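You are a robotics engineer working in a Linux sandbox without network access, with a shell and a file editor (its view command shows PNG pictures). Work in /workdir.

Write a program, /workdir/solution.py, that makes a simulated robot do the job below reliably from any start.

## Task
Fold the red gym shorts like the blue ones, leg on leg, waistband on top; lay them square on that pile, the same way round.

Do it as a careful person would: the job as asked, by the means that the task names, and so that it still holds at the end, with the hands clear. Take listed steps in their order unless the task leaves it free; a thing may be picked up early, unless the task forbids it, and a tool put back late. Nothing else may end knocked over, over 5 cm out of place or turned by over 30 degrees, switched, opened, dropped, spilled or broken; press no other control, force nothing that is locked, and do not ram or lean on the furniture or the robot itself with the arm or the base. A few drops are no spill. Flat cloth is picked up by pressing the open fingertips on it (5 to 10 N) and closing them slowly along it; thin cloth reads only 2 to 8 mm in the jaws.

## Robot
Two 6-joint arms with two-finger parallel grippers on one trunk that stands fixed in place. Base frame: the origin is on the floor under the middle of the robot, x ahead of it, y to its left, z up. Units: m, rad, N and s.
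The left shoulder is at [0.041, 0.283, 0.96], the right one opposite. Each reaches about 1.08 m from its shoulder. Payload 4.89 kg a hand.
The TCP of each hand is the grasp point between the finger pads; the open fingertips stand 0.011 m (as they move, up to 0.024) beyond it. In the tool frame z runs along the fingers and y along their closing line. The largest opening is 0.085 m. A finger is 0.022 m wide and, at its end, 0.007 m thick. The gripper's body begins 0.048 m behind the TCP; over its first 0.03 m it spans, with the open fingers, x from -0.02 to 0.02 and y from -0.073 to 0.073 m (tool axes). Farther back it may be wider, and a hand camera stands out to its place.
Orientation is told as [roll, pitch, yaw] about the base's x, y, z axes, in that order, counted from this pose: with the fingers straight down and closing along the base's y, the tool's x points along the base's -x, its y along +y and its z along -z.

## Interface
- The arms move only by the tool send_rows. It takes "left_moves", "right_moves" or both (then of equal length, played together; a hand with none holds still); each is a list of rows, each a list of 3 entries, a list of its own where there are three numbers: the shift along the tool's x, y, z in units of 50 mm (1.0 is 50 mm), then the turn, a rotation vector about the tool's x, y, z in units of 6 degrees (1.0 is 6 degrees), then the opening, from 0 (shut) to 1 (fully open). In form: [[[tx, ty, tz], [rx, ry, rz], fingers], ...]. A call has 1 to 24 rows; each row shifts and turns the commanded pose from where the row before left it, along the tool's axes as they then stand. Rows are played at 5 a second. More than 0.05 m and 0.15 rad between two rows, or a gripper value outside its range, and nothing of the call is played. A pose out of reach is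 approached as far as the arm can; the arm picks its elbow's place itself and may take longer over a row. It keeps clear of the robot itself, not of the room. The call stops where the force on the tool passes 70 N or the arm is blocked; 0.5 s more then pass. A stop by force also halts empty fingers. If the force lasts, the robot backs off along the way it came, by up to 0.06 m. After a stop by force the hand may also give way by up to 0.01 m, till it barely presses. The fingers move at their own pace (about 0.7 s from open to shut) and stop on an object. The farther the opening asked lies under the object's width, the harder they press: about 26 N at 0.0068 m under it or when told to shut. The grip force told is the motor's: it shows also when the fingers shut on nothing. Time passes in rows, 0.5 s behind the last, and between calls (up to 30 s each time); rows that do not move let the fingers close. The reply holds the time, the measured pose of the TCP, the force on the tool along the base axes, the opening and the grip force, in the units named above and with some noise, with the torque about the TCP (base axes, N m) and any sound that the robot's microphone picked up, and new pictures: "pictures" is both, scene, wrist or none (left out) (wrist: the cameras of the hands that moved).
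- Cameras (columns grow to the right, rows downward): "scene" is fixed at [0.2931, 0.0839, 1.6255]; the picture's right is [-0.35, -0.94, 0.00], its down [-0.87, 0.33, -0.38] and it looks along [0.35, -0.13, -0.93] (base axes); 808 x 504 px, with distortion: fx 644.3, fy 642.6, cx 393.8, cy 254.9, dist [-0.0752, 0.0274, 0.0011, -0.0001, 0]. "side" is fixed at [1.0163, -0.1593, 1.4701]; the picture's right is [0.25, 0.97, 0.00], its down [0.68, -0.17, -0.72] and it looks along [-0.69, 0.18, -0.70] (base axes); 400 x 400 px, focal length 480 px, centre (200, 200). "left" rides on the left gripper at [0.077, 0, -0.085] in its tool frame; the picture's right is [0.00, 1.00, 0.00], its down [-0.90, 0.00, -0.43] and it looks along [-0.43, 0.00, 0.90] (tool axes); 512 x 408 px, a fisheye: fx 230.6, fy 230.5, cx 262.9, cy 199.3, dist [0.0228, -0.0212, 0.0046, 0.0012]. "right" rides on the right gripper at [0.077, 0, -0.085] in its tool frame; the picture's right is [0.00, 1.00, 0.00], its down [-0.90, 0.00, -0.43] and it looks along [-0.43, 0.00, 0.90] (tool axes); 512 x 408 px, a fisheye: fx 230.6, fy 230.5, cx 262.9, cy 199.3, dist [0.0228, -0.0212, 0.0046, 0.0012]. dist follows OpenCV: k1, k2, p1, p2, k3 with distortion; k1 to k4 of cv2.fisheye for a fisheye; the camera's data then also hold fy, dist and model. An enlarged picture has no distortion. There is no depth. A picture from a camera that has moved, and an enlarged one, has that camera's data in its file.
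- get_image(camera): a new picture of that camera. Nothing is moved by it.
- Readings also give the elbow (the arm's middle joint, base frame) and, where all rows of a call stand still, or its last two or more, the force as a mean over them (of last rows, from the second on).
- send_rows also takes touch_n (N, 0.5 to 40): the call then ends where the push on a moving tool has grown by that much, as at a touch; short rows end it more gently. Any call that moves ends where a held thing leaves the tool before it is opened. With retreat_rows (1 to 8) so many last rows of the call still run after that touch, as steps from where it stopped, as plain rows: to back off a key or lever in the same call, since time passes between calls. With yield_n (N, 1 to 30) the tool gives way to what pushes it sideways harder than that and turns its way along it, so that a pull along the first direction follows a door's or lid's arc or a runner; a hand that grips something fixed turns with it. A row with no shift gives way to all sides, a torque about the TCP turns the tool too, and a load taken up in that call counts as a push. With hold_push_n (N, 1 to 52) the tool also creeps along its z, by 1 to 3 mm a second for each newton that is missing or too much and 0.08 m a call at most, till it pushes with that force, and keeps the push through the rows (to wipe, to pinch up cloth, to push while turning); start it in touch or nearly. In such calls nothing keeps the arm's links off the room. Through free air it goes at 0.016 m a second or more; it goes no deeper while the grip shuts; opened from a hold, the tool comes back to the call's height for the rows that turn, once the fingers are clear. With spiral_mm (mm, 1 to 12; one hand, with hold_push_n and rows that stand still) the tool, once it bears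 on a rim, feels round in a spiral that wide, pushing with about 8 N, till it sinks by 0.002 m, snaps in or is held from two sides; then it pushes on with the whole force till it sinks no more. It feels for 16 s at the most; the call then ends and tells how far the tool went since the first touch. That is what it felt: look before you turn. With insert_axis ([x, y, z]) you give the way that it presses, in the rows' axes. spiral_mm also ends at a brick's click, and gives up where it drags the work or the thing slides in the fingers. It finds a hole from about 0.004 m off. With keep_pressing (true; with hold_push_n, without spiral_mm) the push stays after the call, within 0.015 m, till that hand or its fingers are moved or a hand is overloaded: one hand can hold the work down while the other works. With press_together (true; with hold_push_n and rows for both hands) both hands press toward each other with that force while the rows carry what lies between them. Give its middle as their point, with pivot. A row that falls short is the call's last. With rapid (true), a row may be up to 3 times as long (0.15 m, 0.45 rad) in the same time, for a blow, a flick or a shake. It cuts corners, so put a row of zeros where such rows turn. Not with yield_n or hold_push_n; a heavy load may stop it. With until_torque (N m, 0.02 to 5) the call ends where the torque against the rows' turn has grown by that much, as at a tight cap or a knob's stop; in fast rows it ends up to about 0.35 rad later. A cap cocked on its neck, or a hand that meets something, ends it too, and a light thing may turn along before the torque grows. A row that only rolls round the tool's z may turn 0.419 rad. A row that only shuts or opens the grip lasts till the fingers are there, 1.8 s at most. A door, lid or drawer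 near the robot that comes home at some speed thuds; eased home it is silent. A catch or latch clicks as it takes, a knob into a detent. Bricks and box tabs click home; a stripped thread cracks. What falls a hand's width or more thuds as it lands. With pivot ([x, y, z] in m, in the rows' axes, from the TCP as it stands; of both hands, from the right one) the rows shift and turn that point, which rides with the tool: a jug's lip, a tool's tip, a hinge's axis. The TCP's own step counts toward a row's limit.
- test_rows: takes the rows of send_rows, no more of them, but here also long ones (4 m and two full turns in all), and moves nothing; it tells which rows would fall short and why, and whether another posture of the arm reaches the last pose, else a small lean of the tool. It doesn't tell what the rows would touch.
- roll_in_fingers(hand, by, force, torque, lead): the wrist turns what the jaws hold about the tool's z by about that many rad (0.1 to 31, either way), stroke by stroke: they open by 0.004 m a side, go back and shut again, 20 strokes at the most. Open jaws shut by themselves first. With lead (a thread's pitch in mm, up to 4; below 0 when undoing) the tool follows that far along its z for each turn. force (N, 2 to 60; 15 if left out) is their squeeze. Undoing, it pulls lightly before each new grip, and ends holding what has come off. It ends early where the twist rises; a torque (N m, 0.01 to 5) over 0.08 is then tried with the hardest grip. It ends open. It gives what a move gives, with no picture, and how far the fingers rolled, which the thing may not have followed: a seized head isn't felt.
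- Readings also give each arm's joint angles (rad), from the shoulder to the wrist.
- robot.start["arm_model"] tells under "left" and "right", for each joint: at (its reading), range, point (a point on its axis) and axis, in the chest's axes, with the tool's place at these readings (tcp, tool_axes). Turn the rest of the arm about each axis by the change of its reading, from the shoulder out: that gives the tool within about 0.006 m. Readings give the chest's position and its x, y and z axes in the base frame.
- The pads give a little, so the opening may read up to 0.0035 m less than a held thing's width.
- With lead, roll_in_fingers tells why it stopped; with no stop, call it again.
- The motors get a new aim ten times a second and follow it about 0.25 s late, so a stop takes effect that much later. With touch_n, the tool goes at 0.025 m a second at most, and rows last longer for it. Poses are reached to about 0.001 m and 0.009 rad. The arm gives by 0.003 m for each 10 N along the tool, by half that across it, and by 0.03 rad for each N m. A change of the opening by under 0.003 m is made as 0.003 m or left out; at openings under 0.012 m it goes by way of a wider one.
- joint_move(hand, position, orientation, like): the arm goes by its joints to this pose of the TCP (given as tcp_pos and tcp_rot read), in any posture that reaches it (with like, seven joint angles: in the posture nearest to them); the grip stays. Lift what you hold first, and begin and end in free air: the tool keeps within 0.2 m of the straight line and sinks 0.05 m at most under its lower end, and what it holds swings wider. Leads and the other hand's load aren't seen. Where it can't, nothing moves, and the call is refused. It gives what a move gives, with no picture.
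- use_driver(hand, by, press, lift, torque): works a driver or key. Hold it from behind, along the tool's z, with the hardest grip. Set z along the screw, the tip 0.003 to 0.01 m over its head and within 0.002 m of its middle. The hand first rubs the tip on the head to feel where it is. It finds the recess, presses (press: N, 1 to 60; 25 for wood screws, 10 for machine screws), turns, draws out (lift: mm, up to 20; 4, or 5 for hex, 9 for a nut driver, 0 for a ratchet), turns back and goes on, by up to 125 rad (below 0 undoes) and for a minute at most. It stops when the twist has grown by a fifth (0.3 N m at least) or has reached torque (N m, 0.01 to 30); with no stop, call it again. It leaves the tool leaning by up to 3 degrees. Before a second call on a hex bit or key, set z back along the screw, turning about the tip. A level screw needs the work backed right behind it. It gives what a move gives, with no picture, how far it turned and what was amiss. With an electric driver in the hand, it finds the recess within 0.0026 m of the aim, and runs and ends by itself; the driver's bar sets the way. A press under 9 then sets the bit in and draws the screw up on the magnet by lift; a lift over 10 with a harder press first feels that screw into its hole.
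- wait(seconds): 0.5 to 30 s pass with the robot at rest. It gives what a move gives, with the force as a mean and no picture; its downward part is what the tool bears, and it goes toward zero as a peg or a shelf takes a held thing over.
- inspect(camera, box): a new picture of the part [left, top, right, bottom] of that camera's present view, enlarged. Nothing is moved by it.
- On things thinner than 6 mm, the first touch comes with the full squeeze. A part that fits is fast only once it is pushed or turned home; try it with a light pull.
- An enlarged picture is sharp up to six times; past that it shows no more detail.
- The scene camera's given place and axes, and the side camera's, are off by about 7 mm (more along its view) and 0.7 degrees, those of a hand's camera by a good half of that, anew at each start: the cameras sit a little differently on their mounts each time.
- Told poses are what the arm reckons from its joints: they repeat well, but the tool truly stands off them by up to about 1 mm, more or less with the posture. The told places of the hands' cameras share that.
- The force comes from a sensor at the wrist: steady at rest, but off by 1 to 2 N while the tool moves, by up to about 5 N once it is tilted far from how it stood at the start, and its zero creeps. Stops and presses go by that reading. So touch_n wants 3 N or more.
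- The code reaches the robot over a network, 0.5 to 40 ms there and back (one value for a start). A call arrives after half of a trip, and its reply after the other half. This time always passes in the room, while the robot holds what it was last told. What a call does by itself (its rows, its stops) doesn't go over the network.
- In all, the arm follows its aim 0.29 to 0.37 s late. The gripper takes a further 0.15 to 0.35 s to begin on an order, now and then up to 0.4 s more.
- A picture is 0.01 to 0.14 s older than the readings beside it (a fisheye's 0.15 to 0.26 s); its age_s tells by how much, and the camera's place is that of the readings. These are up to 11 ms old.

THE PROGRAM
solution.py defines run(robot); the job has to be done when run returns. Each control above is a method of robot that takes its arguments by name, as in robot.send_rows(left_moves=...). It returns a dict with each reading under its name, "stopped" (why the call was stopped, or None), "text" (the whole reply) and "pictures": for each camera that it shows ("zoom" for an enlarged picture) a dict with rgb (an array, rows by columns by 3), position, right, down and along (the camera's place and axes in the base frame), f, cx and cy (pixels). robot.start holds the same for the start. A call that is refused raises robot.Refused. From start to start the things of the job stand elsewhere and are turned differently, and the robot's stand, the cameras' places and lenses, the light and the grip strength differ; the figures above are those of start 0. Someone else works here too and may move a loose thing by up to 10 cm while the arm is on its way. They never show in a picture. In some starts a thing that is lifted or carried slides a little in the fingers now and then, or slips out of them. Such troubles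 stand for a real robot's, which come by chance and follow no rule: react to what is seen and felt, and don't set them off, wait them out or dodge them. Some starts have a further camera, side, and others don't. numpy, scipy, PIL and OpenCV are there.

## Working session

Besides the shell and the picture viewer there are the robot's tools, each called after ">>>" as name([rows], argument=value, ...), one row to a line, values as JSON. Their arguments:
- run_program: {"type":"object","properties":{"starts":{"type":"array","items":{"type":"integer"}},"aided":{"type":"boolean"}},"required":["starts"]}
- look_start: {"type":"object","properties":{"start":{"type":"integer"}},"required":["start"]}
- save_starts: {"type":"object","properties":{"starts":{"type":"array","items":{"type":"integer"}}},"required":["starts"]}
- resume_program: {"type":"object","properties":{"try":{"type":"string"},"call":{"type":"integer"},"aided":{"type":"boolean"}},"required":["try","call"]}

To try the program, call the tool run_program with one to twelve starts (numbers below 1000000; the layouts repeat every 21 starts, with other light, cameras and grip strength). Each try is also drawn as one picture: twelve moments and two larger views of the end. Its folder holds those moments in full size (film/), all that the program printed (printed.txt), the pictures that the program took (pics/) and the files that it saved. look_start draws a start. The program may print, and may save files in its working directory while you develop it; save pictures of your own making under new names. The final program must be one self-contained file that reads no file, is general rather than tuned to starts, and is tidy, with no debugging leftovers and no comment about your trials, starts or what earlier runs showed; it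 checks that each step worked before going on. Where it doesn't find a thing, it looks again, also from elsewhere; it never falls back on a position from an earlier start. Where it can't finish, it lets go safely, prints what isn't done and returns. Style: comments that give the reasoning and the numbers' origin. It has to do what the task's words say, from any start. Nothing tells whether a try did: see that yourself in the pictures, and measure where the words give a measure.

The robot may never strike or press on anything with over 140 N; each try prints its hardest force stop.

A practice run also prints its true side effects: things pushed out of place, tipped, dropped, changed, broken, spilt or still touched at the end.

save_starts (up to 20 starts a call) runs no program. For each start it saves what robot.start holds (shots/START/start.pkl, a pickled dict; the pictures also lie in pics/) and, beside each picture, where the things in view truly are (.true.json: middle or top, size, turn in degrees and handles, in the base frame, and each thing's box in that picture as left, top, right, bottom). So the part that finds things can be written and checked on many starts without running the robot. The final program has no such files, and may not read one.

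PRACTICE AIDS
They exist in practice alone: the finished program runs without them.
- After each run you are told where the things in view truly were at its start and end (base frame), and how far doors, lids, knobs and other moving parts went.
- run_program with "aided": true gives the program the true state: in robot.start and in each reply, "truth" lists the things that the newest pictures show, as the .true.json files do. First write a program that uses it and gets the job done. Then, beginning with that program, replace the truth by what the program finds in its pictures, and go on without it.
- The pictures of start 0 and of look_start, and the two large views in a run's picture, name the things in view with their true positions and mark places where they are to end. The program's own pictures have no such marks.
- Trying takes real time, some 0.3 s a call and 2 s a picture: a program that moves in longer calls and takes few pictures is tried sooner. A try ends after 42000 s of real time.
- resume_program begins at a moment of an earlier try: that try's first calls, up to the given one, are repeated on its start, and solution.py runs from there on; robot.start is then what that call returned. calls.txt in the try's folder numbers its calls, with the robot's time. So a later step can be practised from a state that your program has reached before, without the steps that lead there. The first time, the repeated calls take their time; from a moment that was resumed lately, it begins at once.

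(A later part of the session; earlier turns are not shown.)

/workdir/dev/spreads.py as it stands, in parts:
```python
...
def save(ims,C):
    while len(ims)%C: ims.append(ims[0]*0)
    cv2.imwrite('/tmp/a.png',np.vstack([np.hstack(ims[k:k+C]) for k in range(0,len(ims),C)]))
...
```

>>> run_program(starts=[2133,2135,2137,2140,2141,2144,2145,2188,2192,2194,2195,2197])

```text
start 2133: the program ran to its end; ended at 426 s after 164 calls; force stops 0; side effects: none; picture: runs/029_start2133/film.png
truly, at the start (base frame, m): red gym shorts middle [0.798, -0.404, 0.782], its own corners (two of the hem, then the upper outer ends) [[0.842, -0.411, 0.751], [0.828, -0.288, 0.752], [0.723, -0.289, 0.756], [0.701, -0.418, 0.752]], the middle of its top edge [0.768, -0.33, 0.751], 18% lying open; folded blue shorts middle [0.641, 0.16, 0.778], turned 97.0 degrees; folded blue shorts middle [0.651, 0.163, 0.762], turned 95.0 degrees; linen tray middle [0.639, 0.156, 0.756], turned 96.0 degrees
truly, at the end (base frame, m): red gym shorts middle [0.658, 0.15, 0.797], its own corners (two of the hem, then the upper outer ends) [[0.604, 0.308, 0.788], [0.551, 0.298, 0.793], [0.507, 0.197, 0.796], [0.523, 0.16, 0.824]], the middle of its top edge [0.526, 0.008, 0.789], 30% lying open
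Going back a step: the cloth slipped out of the fingers.
The shorts lie folded on the pile, each edge within 8 mm of the pile's.

start 2135: the program ran to its end; ended at 2190 s after 828 calls; force stops 0; side effects: none; picture: runs/029_start2135/film.png
truly, at the start (base frame, m): red gym shorts middle [0.871, -0.212, 0.782], its own corners (two of the hem, then the upper outer ends) [[0.831, -0.193, 0.751], [0.808, -0.315, 0.751], [0.909, -0.345, 0.756], [0.967, -0.228, 0.752]], the middle of its top edge [0.878, -0.292, 0.751], 18% lying open
truly, at the end (base frame, m): red gym shorts middle [0.867, -0.608, 0.798], its own corners (two of the hem, then the upper outer ends) [[0.893, -0.738, 0.789], [0.94, -0.766, 0.788], [1.018, -0.641, 0.796], [1.005, -0.622, 0.802]], the middle of its top edge [1.008, -0.471, 0.804], 30% lying open
Going back a step: the upper leg does not lie smooth.
Going back a step: the shorts do not lie square on the pile.
Going back a step: no corner of the shorts is within reach.
Going back a step: the cloth slipped out of the fingers.
Going back a step: the shorts do not lie square on the pile.
Going back a step: the shorts do not lie square on the pile.
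The shorts lie folded on the pile, each edge within 5 mm of the pile's.

start 2137: the program ran to its end; ended at 1896 s after 688 calls; force stops 0; side effects: none; picture: runs/029_start2137/film.png
truly, at the start (base frame, m): red gym shorts middle [0.595, -0.047, 0.782], its own corners (two of the hem, then the upper outer ends) [[0.633, -0.068, 0.751], [0.66, 0.053, 0.751], [0.559, 0.086, 0.756], [0.498, -0.029, 0.752]], the middle of its top edge [0.59, 0.032, 0.751], 19% lying open; folded blue shorts middle [0.614, 0.578, 0.778], turned 90.0 degrees; folded blue shorts middle [0.621, 0.576, 0.762], turned 89.0 degrees; linen tray middle [0.611, 0.575, 0.756], turned 90.0 degrees
truly, at the end (base frame, m): red gym shorts middle [0.634, 0.547, 0.799], its own corners (two of the hem, then the upper outer ends) [[0.624, 0.692, 0.795], [0.575, 0.701, 0.797], [0.482, 0.6, 0.799], [0.49, 0.601, 0.806]], the middle of its top edge [0.478, 0.417, 0.809], 29% lying open
Going back a step: the cloth slipped out of the fingers.
Going back a step: the cloth slipped out of the fingers.
Going back a step: the legs do not lie on each other.
Going back a step: the upper leg does not lie smooth.
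Going back a step: the shorts do not lie square on the pile.
Going back a step: no corner of the shorts is within reach.
The shorts lie folded on the pile, each edge within 4 mm of the pile's.

start 2140: the program ran to its end; ended at 428 s after 179 calls; force stops 0; side effects: none; picture: runs/029_start2140/film.png
truly, at the start (base frame, m): red gym shorts middle [0.613, 0.026, 0.782], its own corners (two of the hem, then the upper outer ends) [[0.62, -0.017, 0.751], [0.732, 0.035, 0.751], [0.697, 0.135, 0.756], [0.568, 0.113, 0.752]], the middle of its top edge [0.673, 0.079, 0.751], 18% lying open
truly, at the end (base frame, m): red gym shorts middle [0.981, 0.311, 0.797], its own corners (two of the hem, then the upper outer ends) [[1.089, 0.454, 0.792], [1.067, 0.474, 0.795], [0.93, 0.456, 0.8], [0.938, 0.451, 0.817]], the middle of its top edge [0.789, 0.362, 0.805], 31% lying open
Going back a step: the shorts do not lie square on the pile.
The shorts lie folded on the pile, each edge within 9 mm of the pile's.

start 2141: the program ran to its end; ended at 699 s after 259 calls; force stops 0; side effects: none; picture: runs/029_start2141/film.png
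truly, at the start (base frame, m): red gym shorts middle [0.764, -0.35, 0.782], its own corners (two of the hem, then the upper outer ends) [[0.808, -0.345, 0.751], [0.761, -0.23, 0.752], [0.659, -0.261, 0.756], [0.675, -0.39, 0.752]], the middle of its top edge [0.715, -0.287, 0.751], 19% lying open; folded blue shorts middle [0.685, 0.178, 0.778], turned 88.0 degrees; folded blue shorts middle [0.695, 0.182, 0.762], turned 86.0 degrees; linen tray middle [0.682, 0.175, 0.756], turned 87.0 degrees
truly, at the end (base frame, m): red gym shorts middle [0.697, 0.17, 0.798], its own corners (two of the hem, then the upper outer ends) [[0.623, 0.312, 0.791], [0.673, 0.332, 0.788], [0.562, 0.221, 0.824], [0.557, 0.221, 0.792]], the middle of its top edge [0.54, 0.049, 0.799], 29% lying open
Going back a step: the cloth slipped out of the fingers.
Going back a step: the fingers did not get hold of the cloth.
Going back a step: the fingers did not get hold of the cloth.
The shorts lie folded on the pile, each edge within 9 mm of the pile's.

start 2144: the program ran to its end; ended at 327 s after 135 calls; force stops 0; side effects: none; picture: runs/029_start2144/film.png
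truly, at the start (base frame, m): red gym shorts middle [0.778, 0.224, 0.782], its own corners (two of the hem, then the upper outer ends) [[0.822, 0.23, 0.751], [0.774, 0.344, 0.752], [0.673, 0.313, 0.756], [0.69, 0.183, 0.752]], the middle of its top edge [0.728, 0.286, 0.751], 19% lying open; folded blue shorts middle [0.635, 0.76, 0.778], turned 96.0 degrees; folded blue shorts middle [0.646, 0.762, 0.762], turned 95.0 degrees; linen tray middle [0.632, 0.756, 0.756], turned 95.0 degrees
truly, at the end (base frame, m): red gym shorts middle [0.65, 0.728, 0.797], its own corners (two of the hem, then the upper outer ends) [[0.557, 0.867, 0.788], [0.591, 0.891, 0.799], [0.493, 0.757, 0.795], [0.491, 0.733, 0.795]], the middle of its top edge [0.511, 0.582, 0.806], 31% lying open
The shorts lie folded on the pile, each edge within 10 mm of the pile's.

start 2145: the program ran to its end; ended at 370 s after 147 calls; force stops 0; side effects: none; picture: runs/029_start2145/film.png
truly, at the start (base frame, m): red gym shorts middle [0.744, -0.1, 0.782], its own corners (two of the hem, then the upper outer ends) [[0.779, -0.126, 0.751], [0.824, -0.01, 0.751], [0.729, 0.037, 0.756], [0.651, -0.067, 0.752]], the middle of its top edge [0.751, -0.02, 0.751], 19% lying open
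truly, at the end (base frame, m): red gym shorts middle [0.745, 0.382, 0.797], its own corners (two of the hem, then the upper outer ends) [[0.678, 0.551, 0.795], [0.722, 0.528, 0.791], [0.609, 0.443, 0.828], [0.609, 0.454, 0.793]], the middle of its top edge [0.579, 0.274, 0.79], 30% lying open
The shorts lie folded on the pile, each edge within 3 mm of the pile's.

start 2188: the program ran to its end; ended at 424 s after 165 calls; force stops 0; side effects: none; picture: runs/029_start2188/film.png
truly, at the start (base frame, m): red gym shorts middle [0.668, -0.442, 0.782], its own corners (two of the hem, then the upper outer ends) [[0.711, -0.434, 0.751], [0.656, -0.322, 0.751], [0.557, -0.36, 0.756], [0.581, -0.488, 0.752]], the middle of its top edge [0.614, -0.383, 0.751], 19% lying open; folded blue shorts middle [0.612, 0.07, 0.778], turned 88.0 degrees; folded blue shorts middle [0.622, 0.072, 0.762], turned 86.0 degrees; linen tray middle [0.609, 0.066, 0.756], turned 87.0 degrees
truly, at the end (base frame, m): red gym shorts middle [0.627, 0.055, 0.799], its own corners (two of the hem, then the upper outer ends) [[0.592, 0.182, 0.788], [0.573, 0.211, 0.798], [0.475, 0.113, 0.789], [0.499, 0.104, 0.819]], the middle of its top edge [0.47, -0.067, 0.799], 30% lying open
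Going back a step: the cloth slipped out of the fingers.
Going back a step: the hands did not get to their goal.
The shorts lie folded on the pile, each edge within 5 mm of the pile's.

start 2192: the program ran to its end; ended at 526 s after 196 calls; force stops 0; side effects: none; picture: runs/029_start2192/film.png
truly, at the start (base frame, m): red gym shorts middle [0.613, 0.109, 0.782], its own corners (two of the hem, then the upper outer ends) [[0.657, 0.109, 0.751], [0.623, 0.228, 0.751], [0.519, 0.21, 0.756], [0.519, 0.079, 0.752]], the middle of its top edge [0.571, 0.177, 0.751], 18% lying open; folded blue shorts middle [0.628, 0.555, 0.778], turned 87.0 degrees; folded blue shorts middle [0.638, 0.556, 0.762], turned 85.0 degrees; linen tray middle [0.625, 0.552, 0.756], turned 86.0 degrees
truly, at the end (base frame, m): red gym shorts middle [0.643, 0.545, 0.798], its own corners (two of the hem, then the upper outer ends) [[0.6, 0.658, 0.792], [0.601, 0.698, 0.8], [0.513, 0.583, 0.838], [0.52, 0.604, 0.79]], the middle of its top edge [0.486, 0.434, 0.788], 29% lying open
The shorts lie folded on the pile, each edge within 8 mm of the pile's.

start 2194: the program ran to its end; ended at 294 s after 122 calls; force stops 0; side effects: none; picture: runs/029_start2194/film.png
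truly, at the start (base frame, m): red gym shorts middle [0.658, -0.013, 0.782], its own corners (two of the hem, then the upper outer ends) [[0.697, -0.032, 0.751], [0.721, 0.09, 0.751], [0.619, 0.119, 0.756], [0.561, 0.002, 0.752]], the middle of its top edge [0.651, 0.067, 0.751], 19% lying open; folded blue shorts middle [0.653, 0.598, 0.778], turned 84.0 degrees; folded blue shorts middle [0.664, 0.601, 0.762], turned 82.0 degrees; linen tray middle [0.65, 0.594, 0.756], turned 83.0 degrees
truly, at the end (base frame, m): red gym shorts middle [0.664, 0.57, 0.797], its own corners (two of the hem, then the upper outer ends) [[0.584, 0.731, 0.796], [0.623, 0.724, 0.788], [0.525, 0.615, 0.82], [0.525, 0.645, 0.803]], the middle of its top edge [0.505, 0.467, 0.787], 31% lying open
Going back a step: the fingers did not get hold of the cloth.
The shorts lie folded on the pile, each edge within 3 mm of the pile's.

start 2195: the program ran to its end; ended at 667 s after 245 calls; force stops 0; side effects: none; picture: runs/029_start2195/film.png
truly, at the start (base frame, m): red gym shorts middle [0.66, 0.004, 0.782], its own corners (two of the hem, then the upper outer ends) [[0.704, 0.002, 0.751], [0.676, 0.123, 0.751], [0.571, 0.109, 0.756], [0.566, -0.021, 0.752]], the middle of its top edge [0.622, 0.074, 0.751], 18% lying open; folded blue shorts middle [0.513, 0.534, 0.778], turned 92.0 degrees; folded blue shorts middle [0.524, 0.535, 0.762], turned 90.0 degrees; linen tray middle [0.51, 0.531, 0.756], turned 91.0 degrees
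truly, at the end (base frame, m): red gym shorts middle [0.531, 0.524, 0.798], its own corners (two of the hem, then the upper outer ends) [[0.493, 0.684, 0.787], [0.454, 0.696, 0.785], [0.414, 0.573, 0.809], [0.386, 0.556, 0.798]], the middle of its top edge [0.373, 0.386, 0.799], 31% lying open; folded blue shorts middle [0.513, 0.534, 0.778], turned 92.0 degrees; folded blue shorts middle [0.524, 0.535, 0.762], turned 90.0 degrees; linen tray middle [0.51, 0.531, 0.756], turned 91.0 degrees
Going back a step: the upper leg does not lie smooth.
Going back a step: the hands did not get to their goal.
The shorts lie folded on the pile, each edge within 10 mm of the pile's.

start 2197: the program ran to its end; ended at 962 s after 342 calls; force stops 0; side effects: none; picture: runs/029_start2197/film.png
truly, at the start (base frame, m): red gym shorts middle [0.657, -0.016, 0.782], its own corners (two of the hem, then the upper outer ends) [[0.7, -0.014, 0.751], [0.66, 0.103, 0.751], [0.557, 0.079, 0.756], [0.565, -0.051, 0.752]], the middle of its top edge [0.611, 0.049, 0.751], 19% lying open; folded blue shorts middle [0.586, 0.51, 0.778], turned 93.0 degrees; folded blue shorts middle [0.595, 0.512, 0.762], turned 92.0 degrees; linen tray middle [0.583, 0.507, 0.756], turned 93.0 degrees
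truly, at the end (base frame, m): red gym shorts middle [0.606, 0.494, 0.797], its own corners (two of the hem, then the upper outer ends) [[0.548, 0.674, 0.79], [0.512, 0.644, 0.792], [0.478, 0.537, 0.788], [0.457, 0.512, 0.801]], the middle of its top edge [0.468, 0.351, 0.798], 30% lying open; folded blue shorts middle [0.586, 0.517, 0.778], turned 94.0 degrees
Going back a step: the cloth slipped out of the fingers.
Going back a step: the cloth slipped out of the fingers.
The shorts lie folded on the pile, each edge within 3 mm of the pile's.
```

```bash
cd /workdir && python dev/tops2.py 29 2>&1 | grep -v "left':" && cp /tmp/a.png /tmp/tops029.png
```

```text
2133 s/180_left.png s/190_left.png 2 beyond fold,y-,waist,y+ [0. 4. 9. 2.] max out 25, max in 6
   >> 2133 shift [ 6. -3.] turn -0.1 deg size [9. 6.] own-shape stick-out 18 at [-48. 286.] | past blue 25 at [-48. 286.]
2135 /873_right.png /885_right.png 3 beyond fold,y-,waist,y+ [ 8. 12.  9.  5.] max out 14, max in 7
   >> 2135 shift [4. 6.] turn -0.4 deg size [17. 17.] own-shape stick-out 13 at [10.  5.] | past blue 14 at [-211.  301.]
2137 s/731_left.png s/743_left.png 3 beyond fold,y-,waist,y+ [ 8.  7.  9. -0.] max out 11, max in 7
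   >> 2137 shift [-2. -3.] turn 0.7 deg size [17.  7.] own-shape stick-out 9 at [ 9. -1.] | past blue 11 at [-145.  302.]
2140 s/205_left.png s/218_left.png 1 beyond fold,y-,waist,y+ [10. 15.  1.  7.] max out 17, max in 1
   >> 2140 shift [-4. -0.] turn -0.9 deg size [11. 22.] own-shape stick-out 15 at [-257.  -11.] | past blue 17 at [-262.  289.]
2141 s/290_left.png s/302_left.png 2 beyond fold,y-,waist,y+ [ 5.  3. 14. -3.] max out 17, max in 14
   >> 2141 shift [ 1. -5.] turn 0.8 deg size [19. -0.] own-shape stick-out 17 at [-52. 220.] | past blue 17 at [-52. 216.]
2144 s/145_left.png s/159_left.png 3 beyond fold,y-,waist,y+ [ 0. 12. 12. 12.] max out 14, max in 13
   >> 2144 shift [5. 7.] turn 0.4 deg size [12. 25.] own-shape stick-out 19 at [-127.  307.] | past blue 14 at [ 10. -12.]
2145 s/168_left.png s/180_left.png 2 beyond fold,y-,waist,y+ [10. 11.  5.  7.] max out 18, max in 5
   >> 2145 shift [-4. -3.] turn -1.9 deg size [14. 17.] own-shape stick-out 13 at [-267.  283.] | past blue 18 at [-264.  285.]
2188 s/180_left.png s/190_left.png 2 beyond fold,y-,waist,y+ [ 6.  8.  7. -4.] max out 9, max in 5
   >> 2188 shift [-1. -3.] turn 0.5 deg size [13.  4.] own-shape stick-out 8 at [11. 97.] | past blue 9 at [-123.  308.]
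2192 s/221_left.png s/233_left.png 2 beyond fold,y-,waist,y+ [ 1.  4. 10. -5.] max out 14, max in 18
   >> 2192 shift [ 2. -5.] turn 1.1 deg size [11. -1.] own-shape stick-out 15 at [-55. 252.] | past blue 14 at [-54. 256.]
2194 s/130_left.png s/143_left.png 3 beyond fold,y-,waist,y+ [5. 9. 7. 5.] max out 21, max in 4
   >> 2194 shift [-0. -3.] turn -0.6 deg size [12. 14.] own-shape stick-out 20 at [-49. 255.] | past blue 21 at [-49. 251.]
2195 s/277_left.png s/288_left.png 1 beyond fold,y-,waist,y+ [ 8. 19. 15. -3.] max out 23, max in 7
   >> 2195 shift [-0. -8.] turn 0.5 deg size [23. 16.] own-shape stick-out 15 at [-147.  314.] | past blue 23 at [-147.  314.]
2197 s/379_left.png s/391_left.png 2 beyond fold,y-,waist,y+ [5. 8. 1. 6.] max out 11, max in 22
   >> 2197 shift [-2. -1.] turn -0.9 deg size [ 6. 13.] own-shape stick-out 9 at [-108.  307.] | past blue 11 at [-261.  284.]
```

View /tmp/tops029.png

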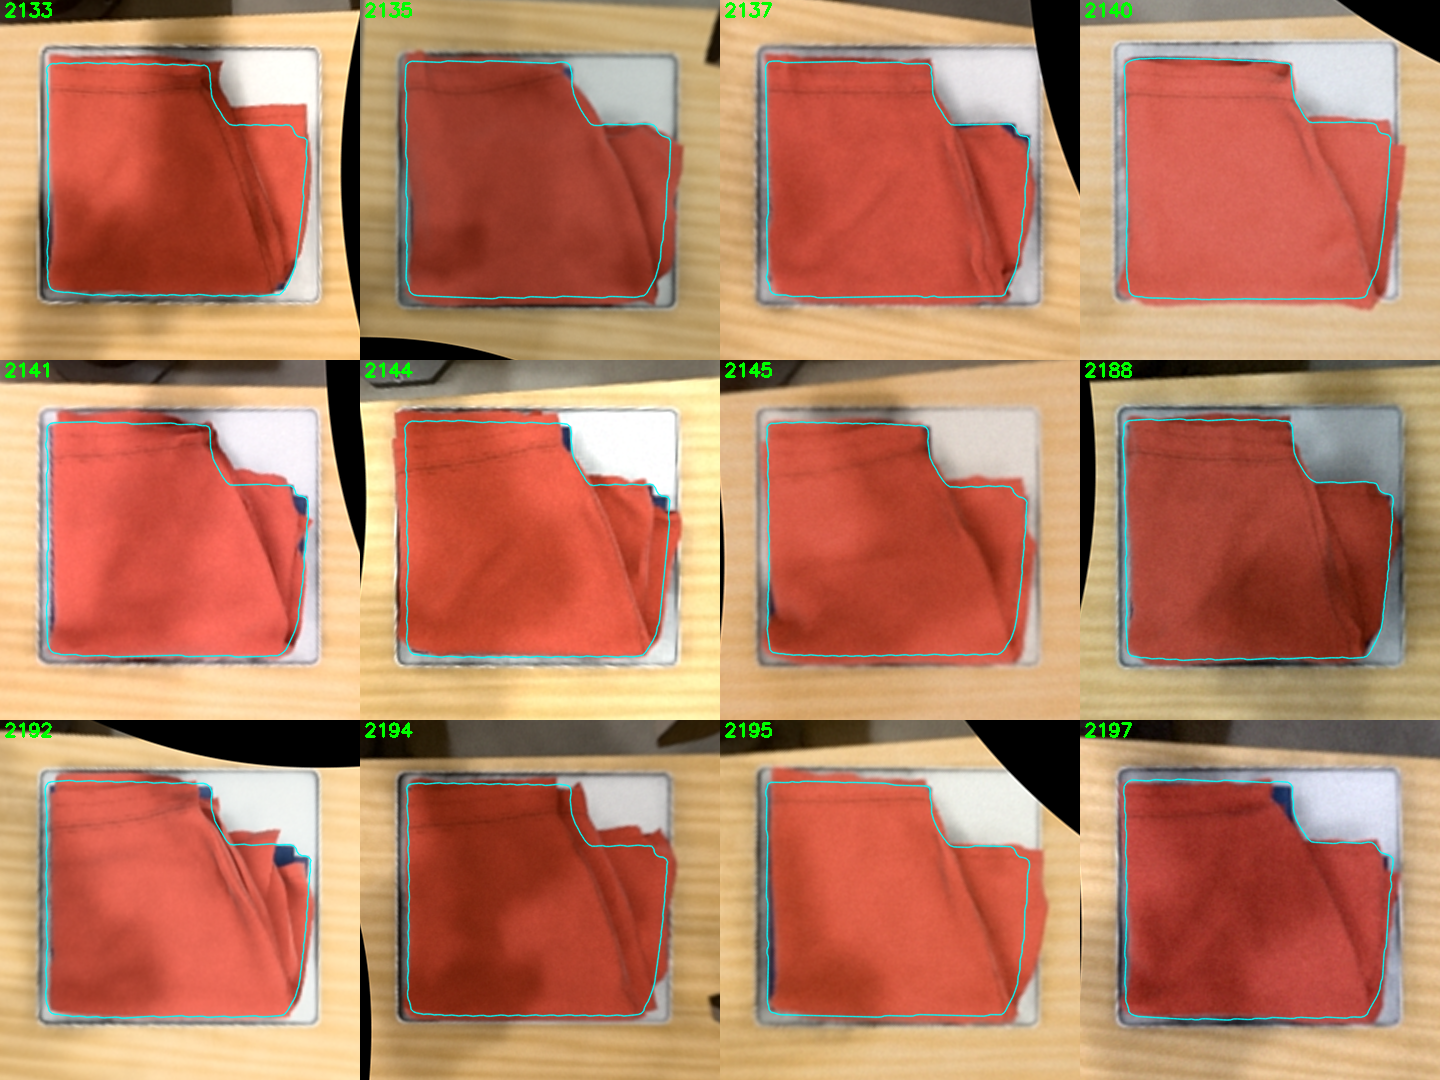

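```bash
cd /workdir && ls runs/029_start2192/film | tail -5; ls runs/029_start2192/pics | grep png | tail -6; python - <<'E'
from PIL import Image
import glob
for s in (2192,2145,2133,2141):
    print(s,[(p.split('/')[-1],Image.open(p).size) for p in sorted(glob.glob(f'/workdir/runs/029_start{s}/film/*'))[-3:] if p.endswith(('png','jpg'))], Image.open(f'/workdir/runs/029_start{s}/film.png').size)
E
```

```text
07_233s.png
08_279s.png
09_355s.png
10_426s.png
11_526s.png
206_left.png
212_left.png
214_left.png
221_left.png
223_left.png
233_left.png
2192 [('09_355s.png', (640, 400)), ('10_426s.png', (640, 400)), ('11_526s.png', (640, 400))] (1280, 1000)
2145 [('09_272s.png', (640, 400)), ('10_320s.png', (640, 400)), ('11_370s.png', (640, 400))] (1280, 1000)
2133 [('09_302s.png', (640, 400)), ('10_377s.png', (640, 400)), ('11_426s.png', (640, 400))] (1280, 1000)
2141 [('09_462s.png', (640, 400)), ('10_582s.png', (640, 400)), ('11_699s.png', (640, 400))] (1280, 1000)
```

View /workdir/runs/029_start2192/film.png

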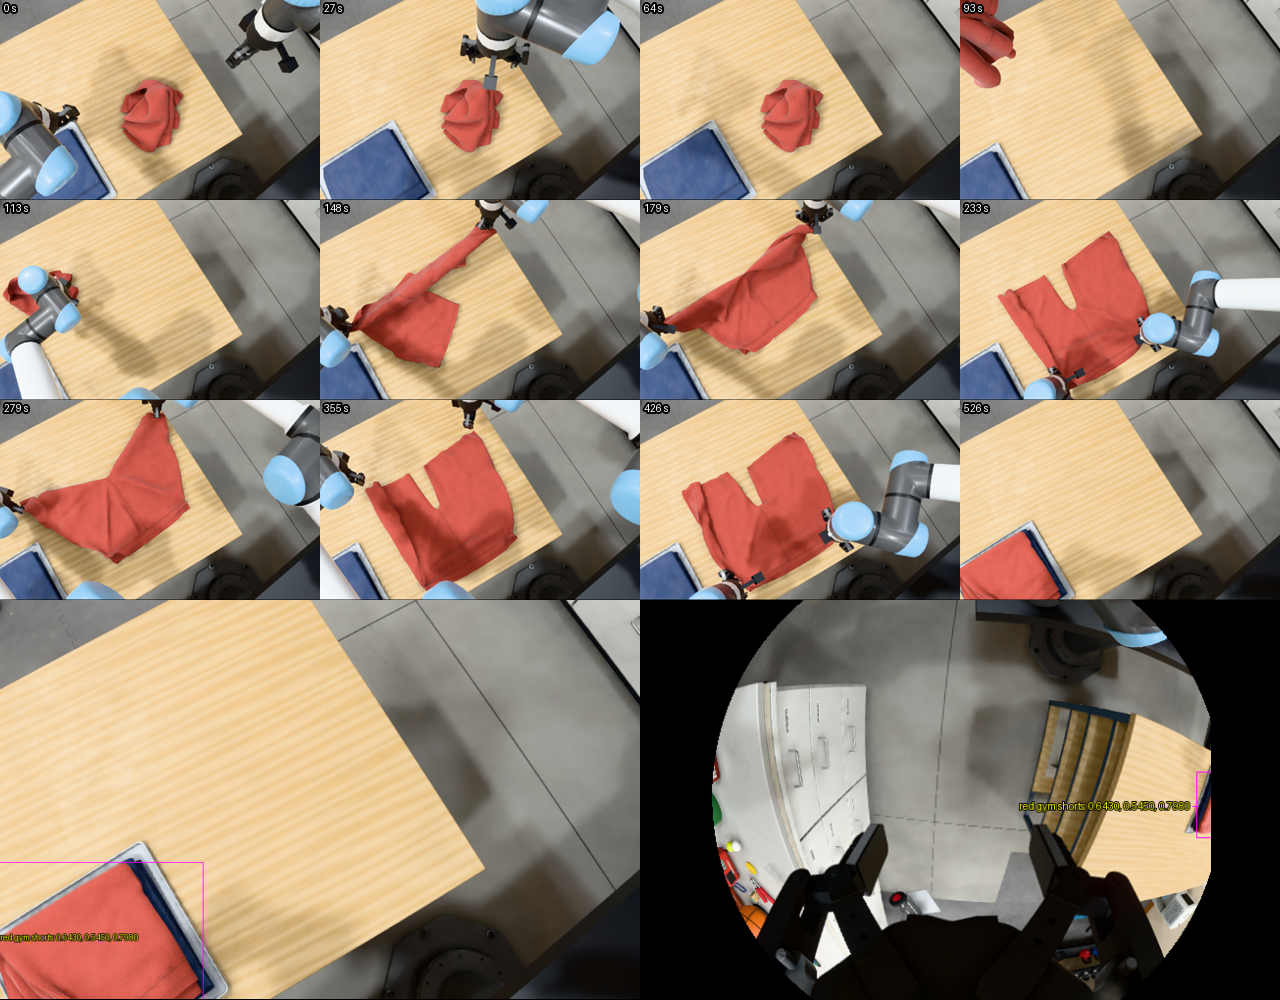

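```bash
cd /workdir && python - <<'E'
from PIL import Image
import glob,numpy as np,cv2
from scipy import ndimage
def crop(p,W=400):
    a=np.array(Image.open(p).convert('RGB'));r,g,b=np.moveaxis(a.astype(float),-1,0)
    m=ndimage.binary_opening((r-2*g+b>0.2*r+3)&(r>1.25*b));l,n=ndimage.label(m)
    if n==0: return np.zeros((W,W,3),np.uint8)
    m=l==1+np.argmax(np.bincount(l.ravel())[1:]);ys,xs=np.nonzero(m);c=((xs.min()+xs.max())/2,(ys.min()+ys.max())/2);s=max(np.ptp(xs),np.ptp(ys))*0.62+4
    return np.array(Image.fromarray(a).crop((c[0]-s,c[1]-s,c[0]+s,c[1]+s)).resize((W,W),Image.BICUBIC))
rows=[[],[]]
for s in (2192,2145,2133,2141):
    d=f'runs/029_start{s}'
    for k,p in enumerate((sorted(glob.glob(d+'/film/*.png'))[-1],sorted(glob.glob(d+'/pics/*.png'))[-1])):
        im=crop(p).copy();cv2.putText(im,str(s),(4,18),0,0.6,(0,255,0),2);rows[k].append(im)
Image.fromarray(np.vstack([np.hstack(r) for r in rows])).save('/tmp/b.png')
E
```

```text
(no output)
```

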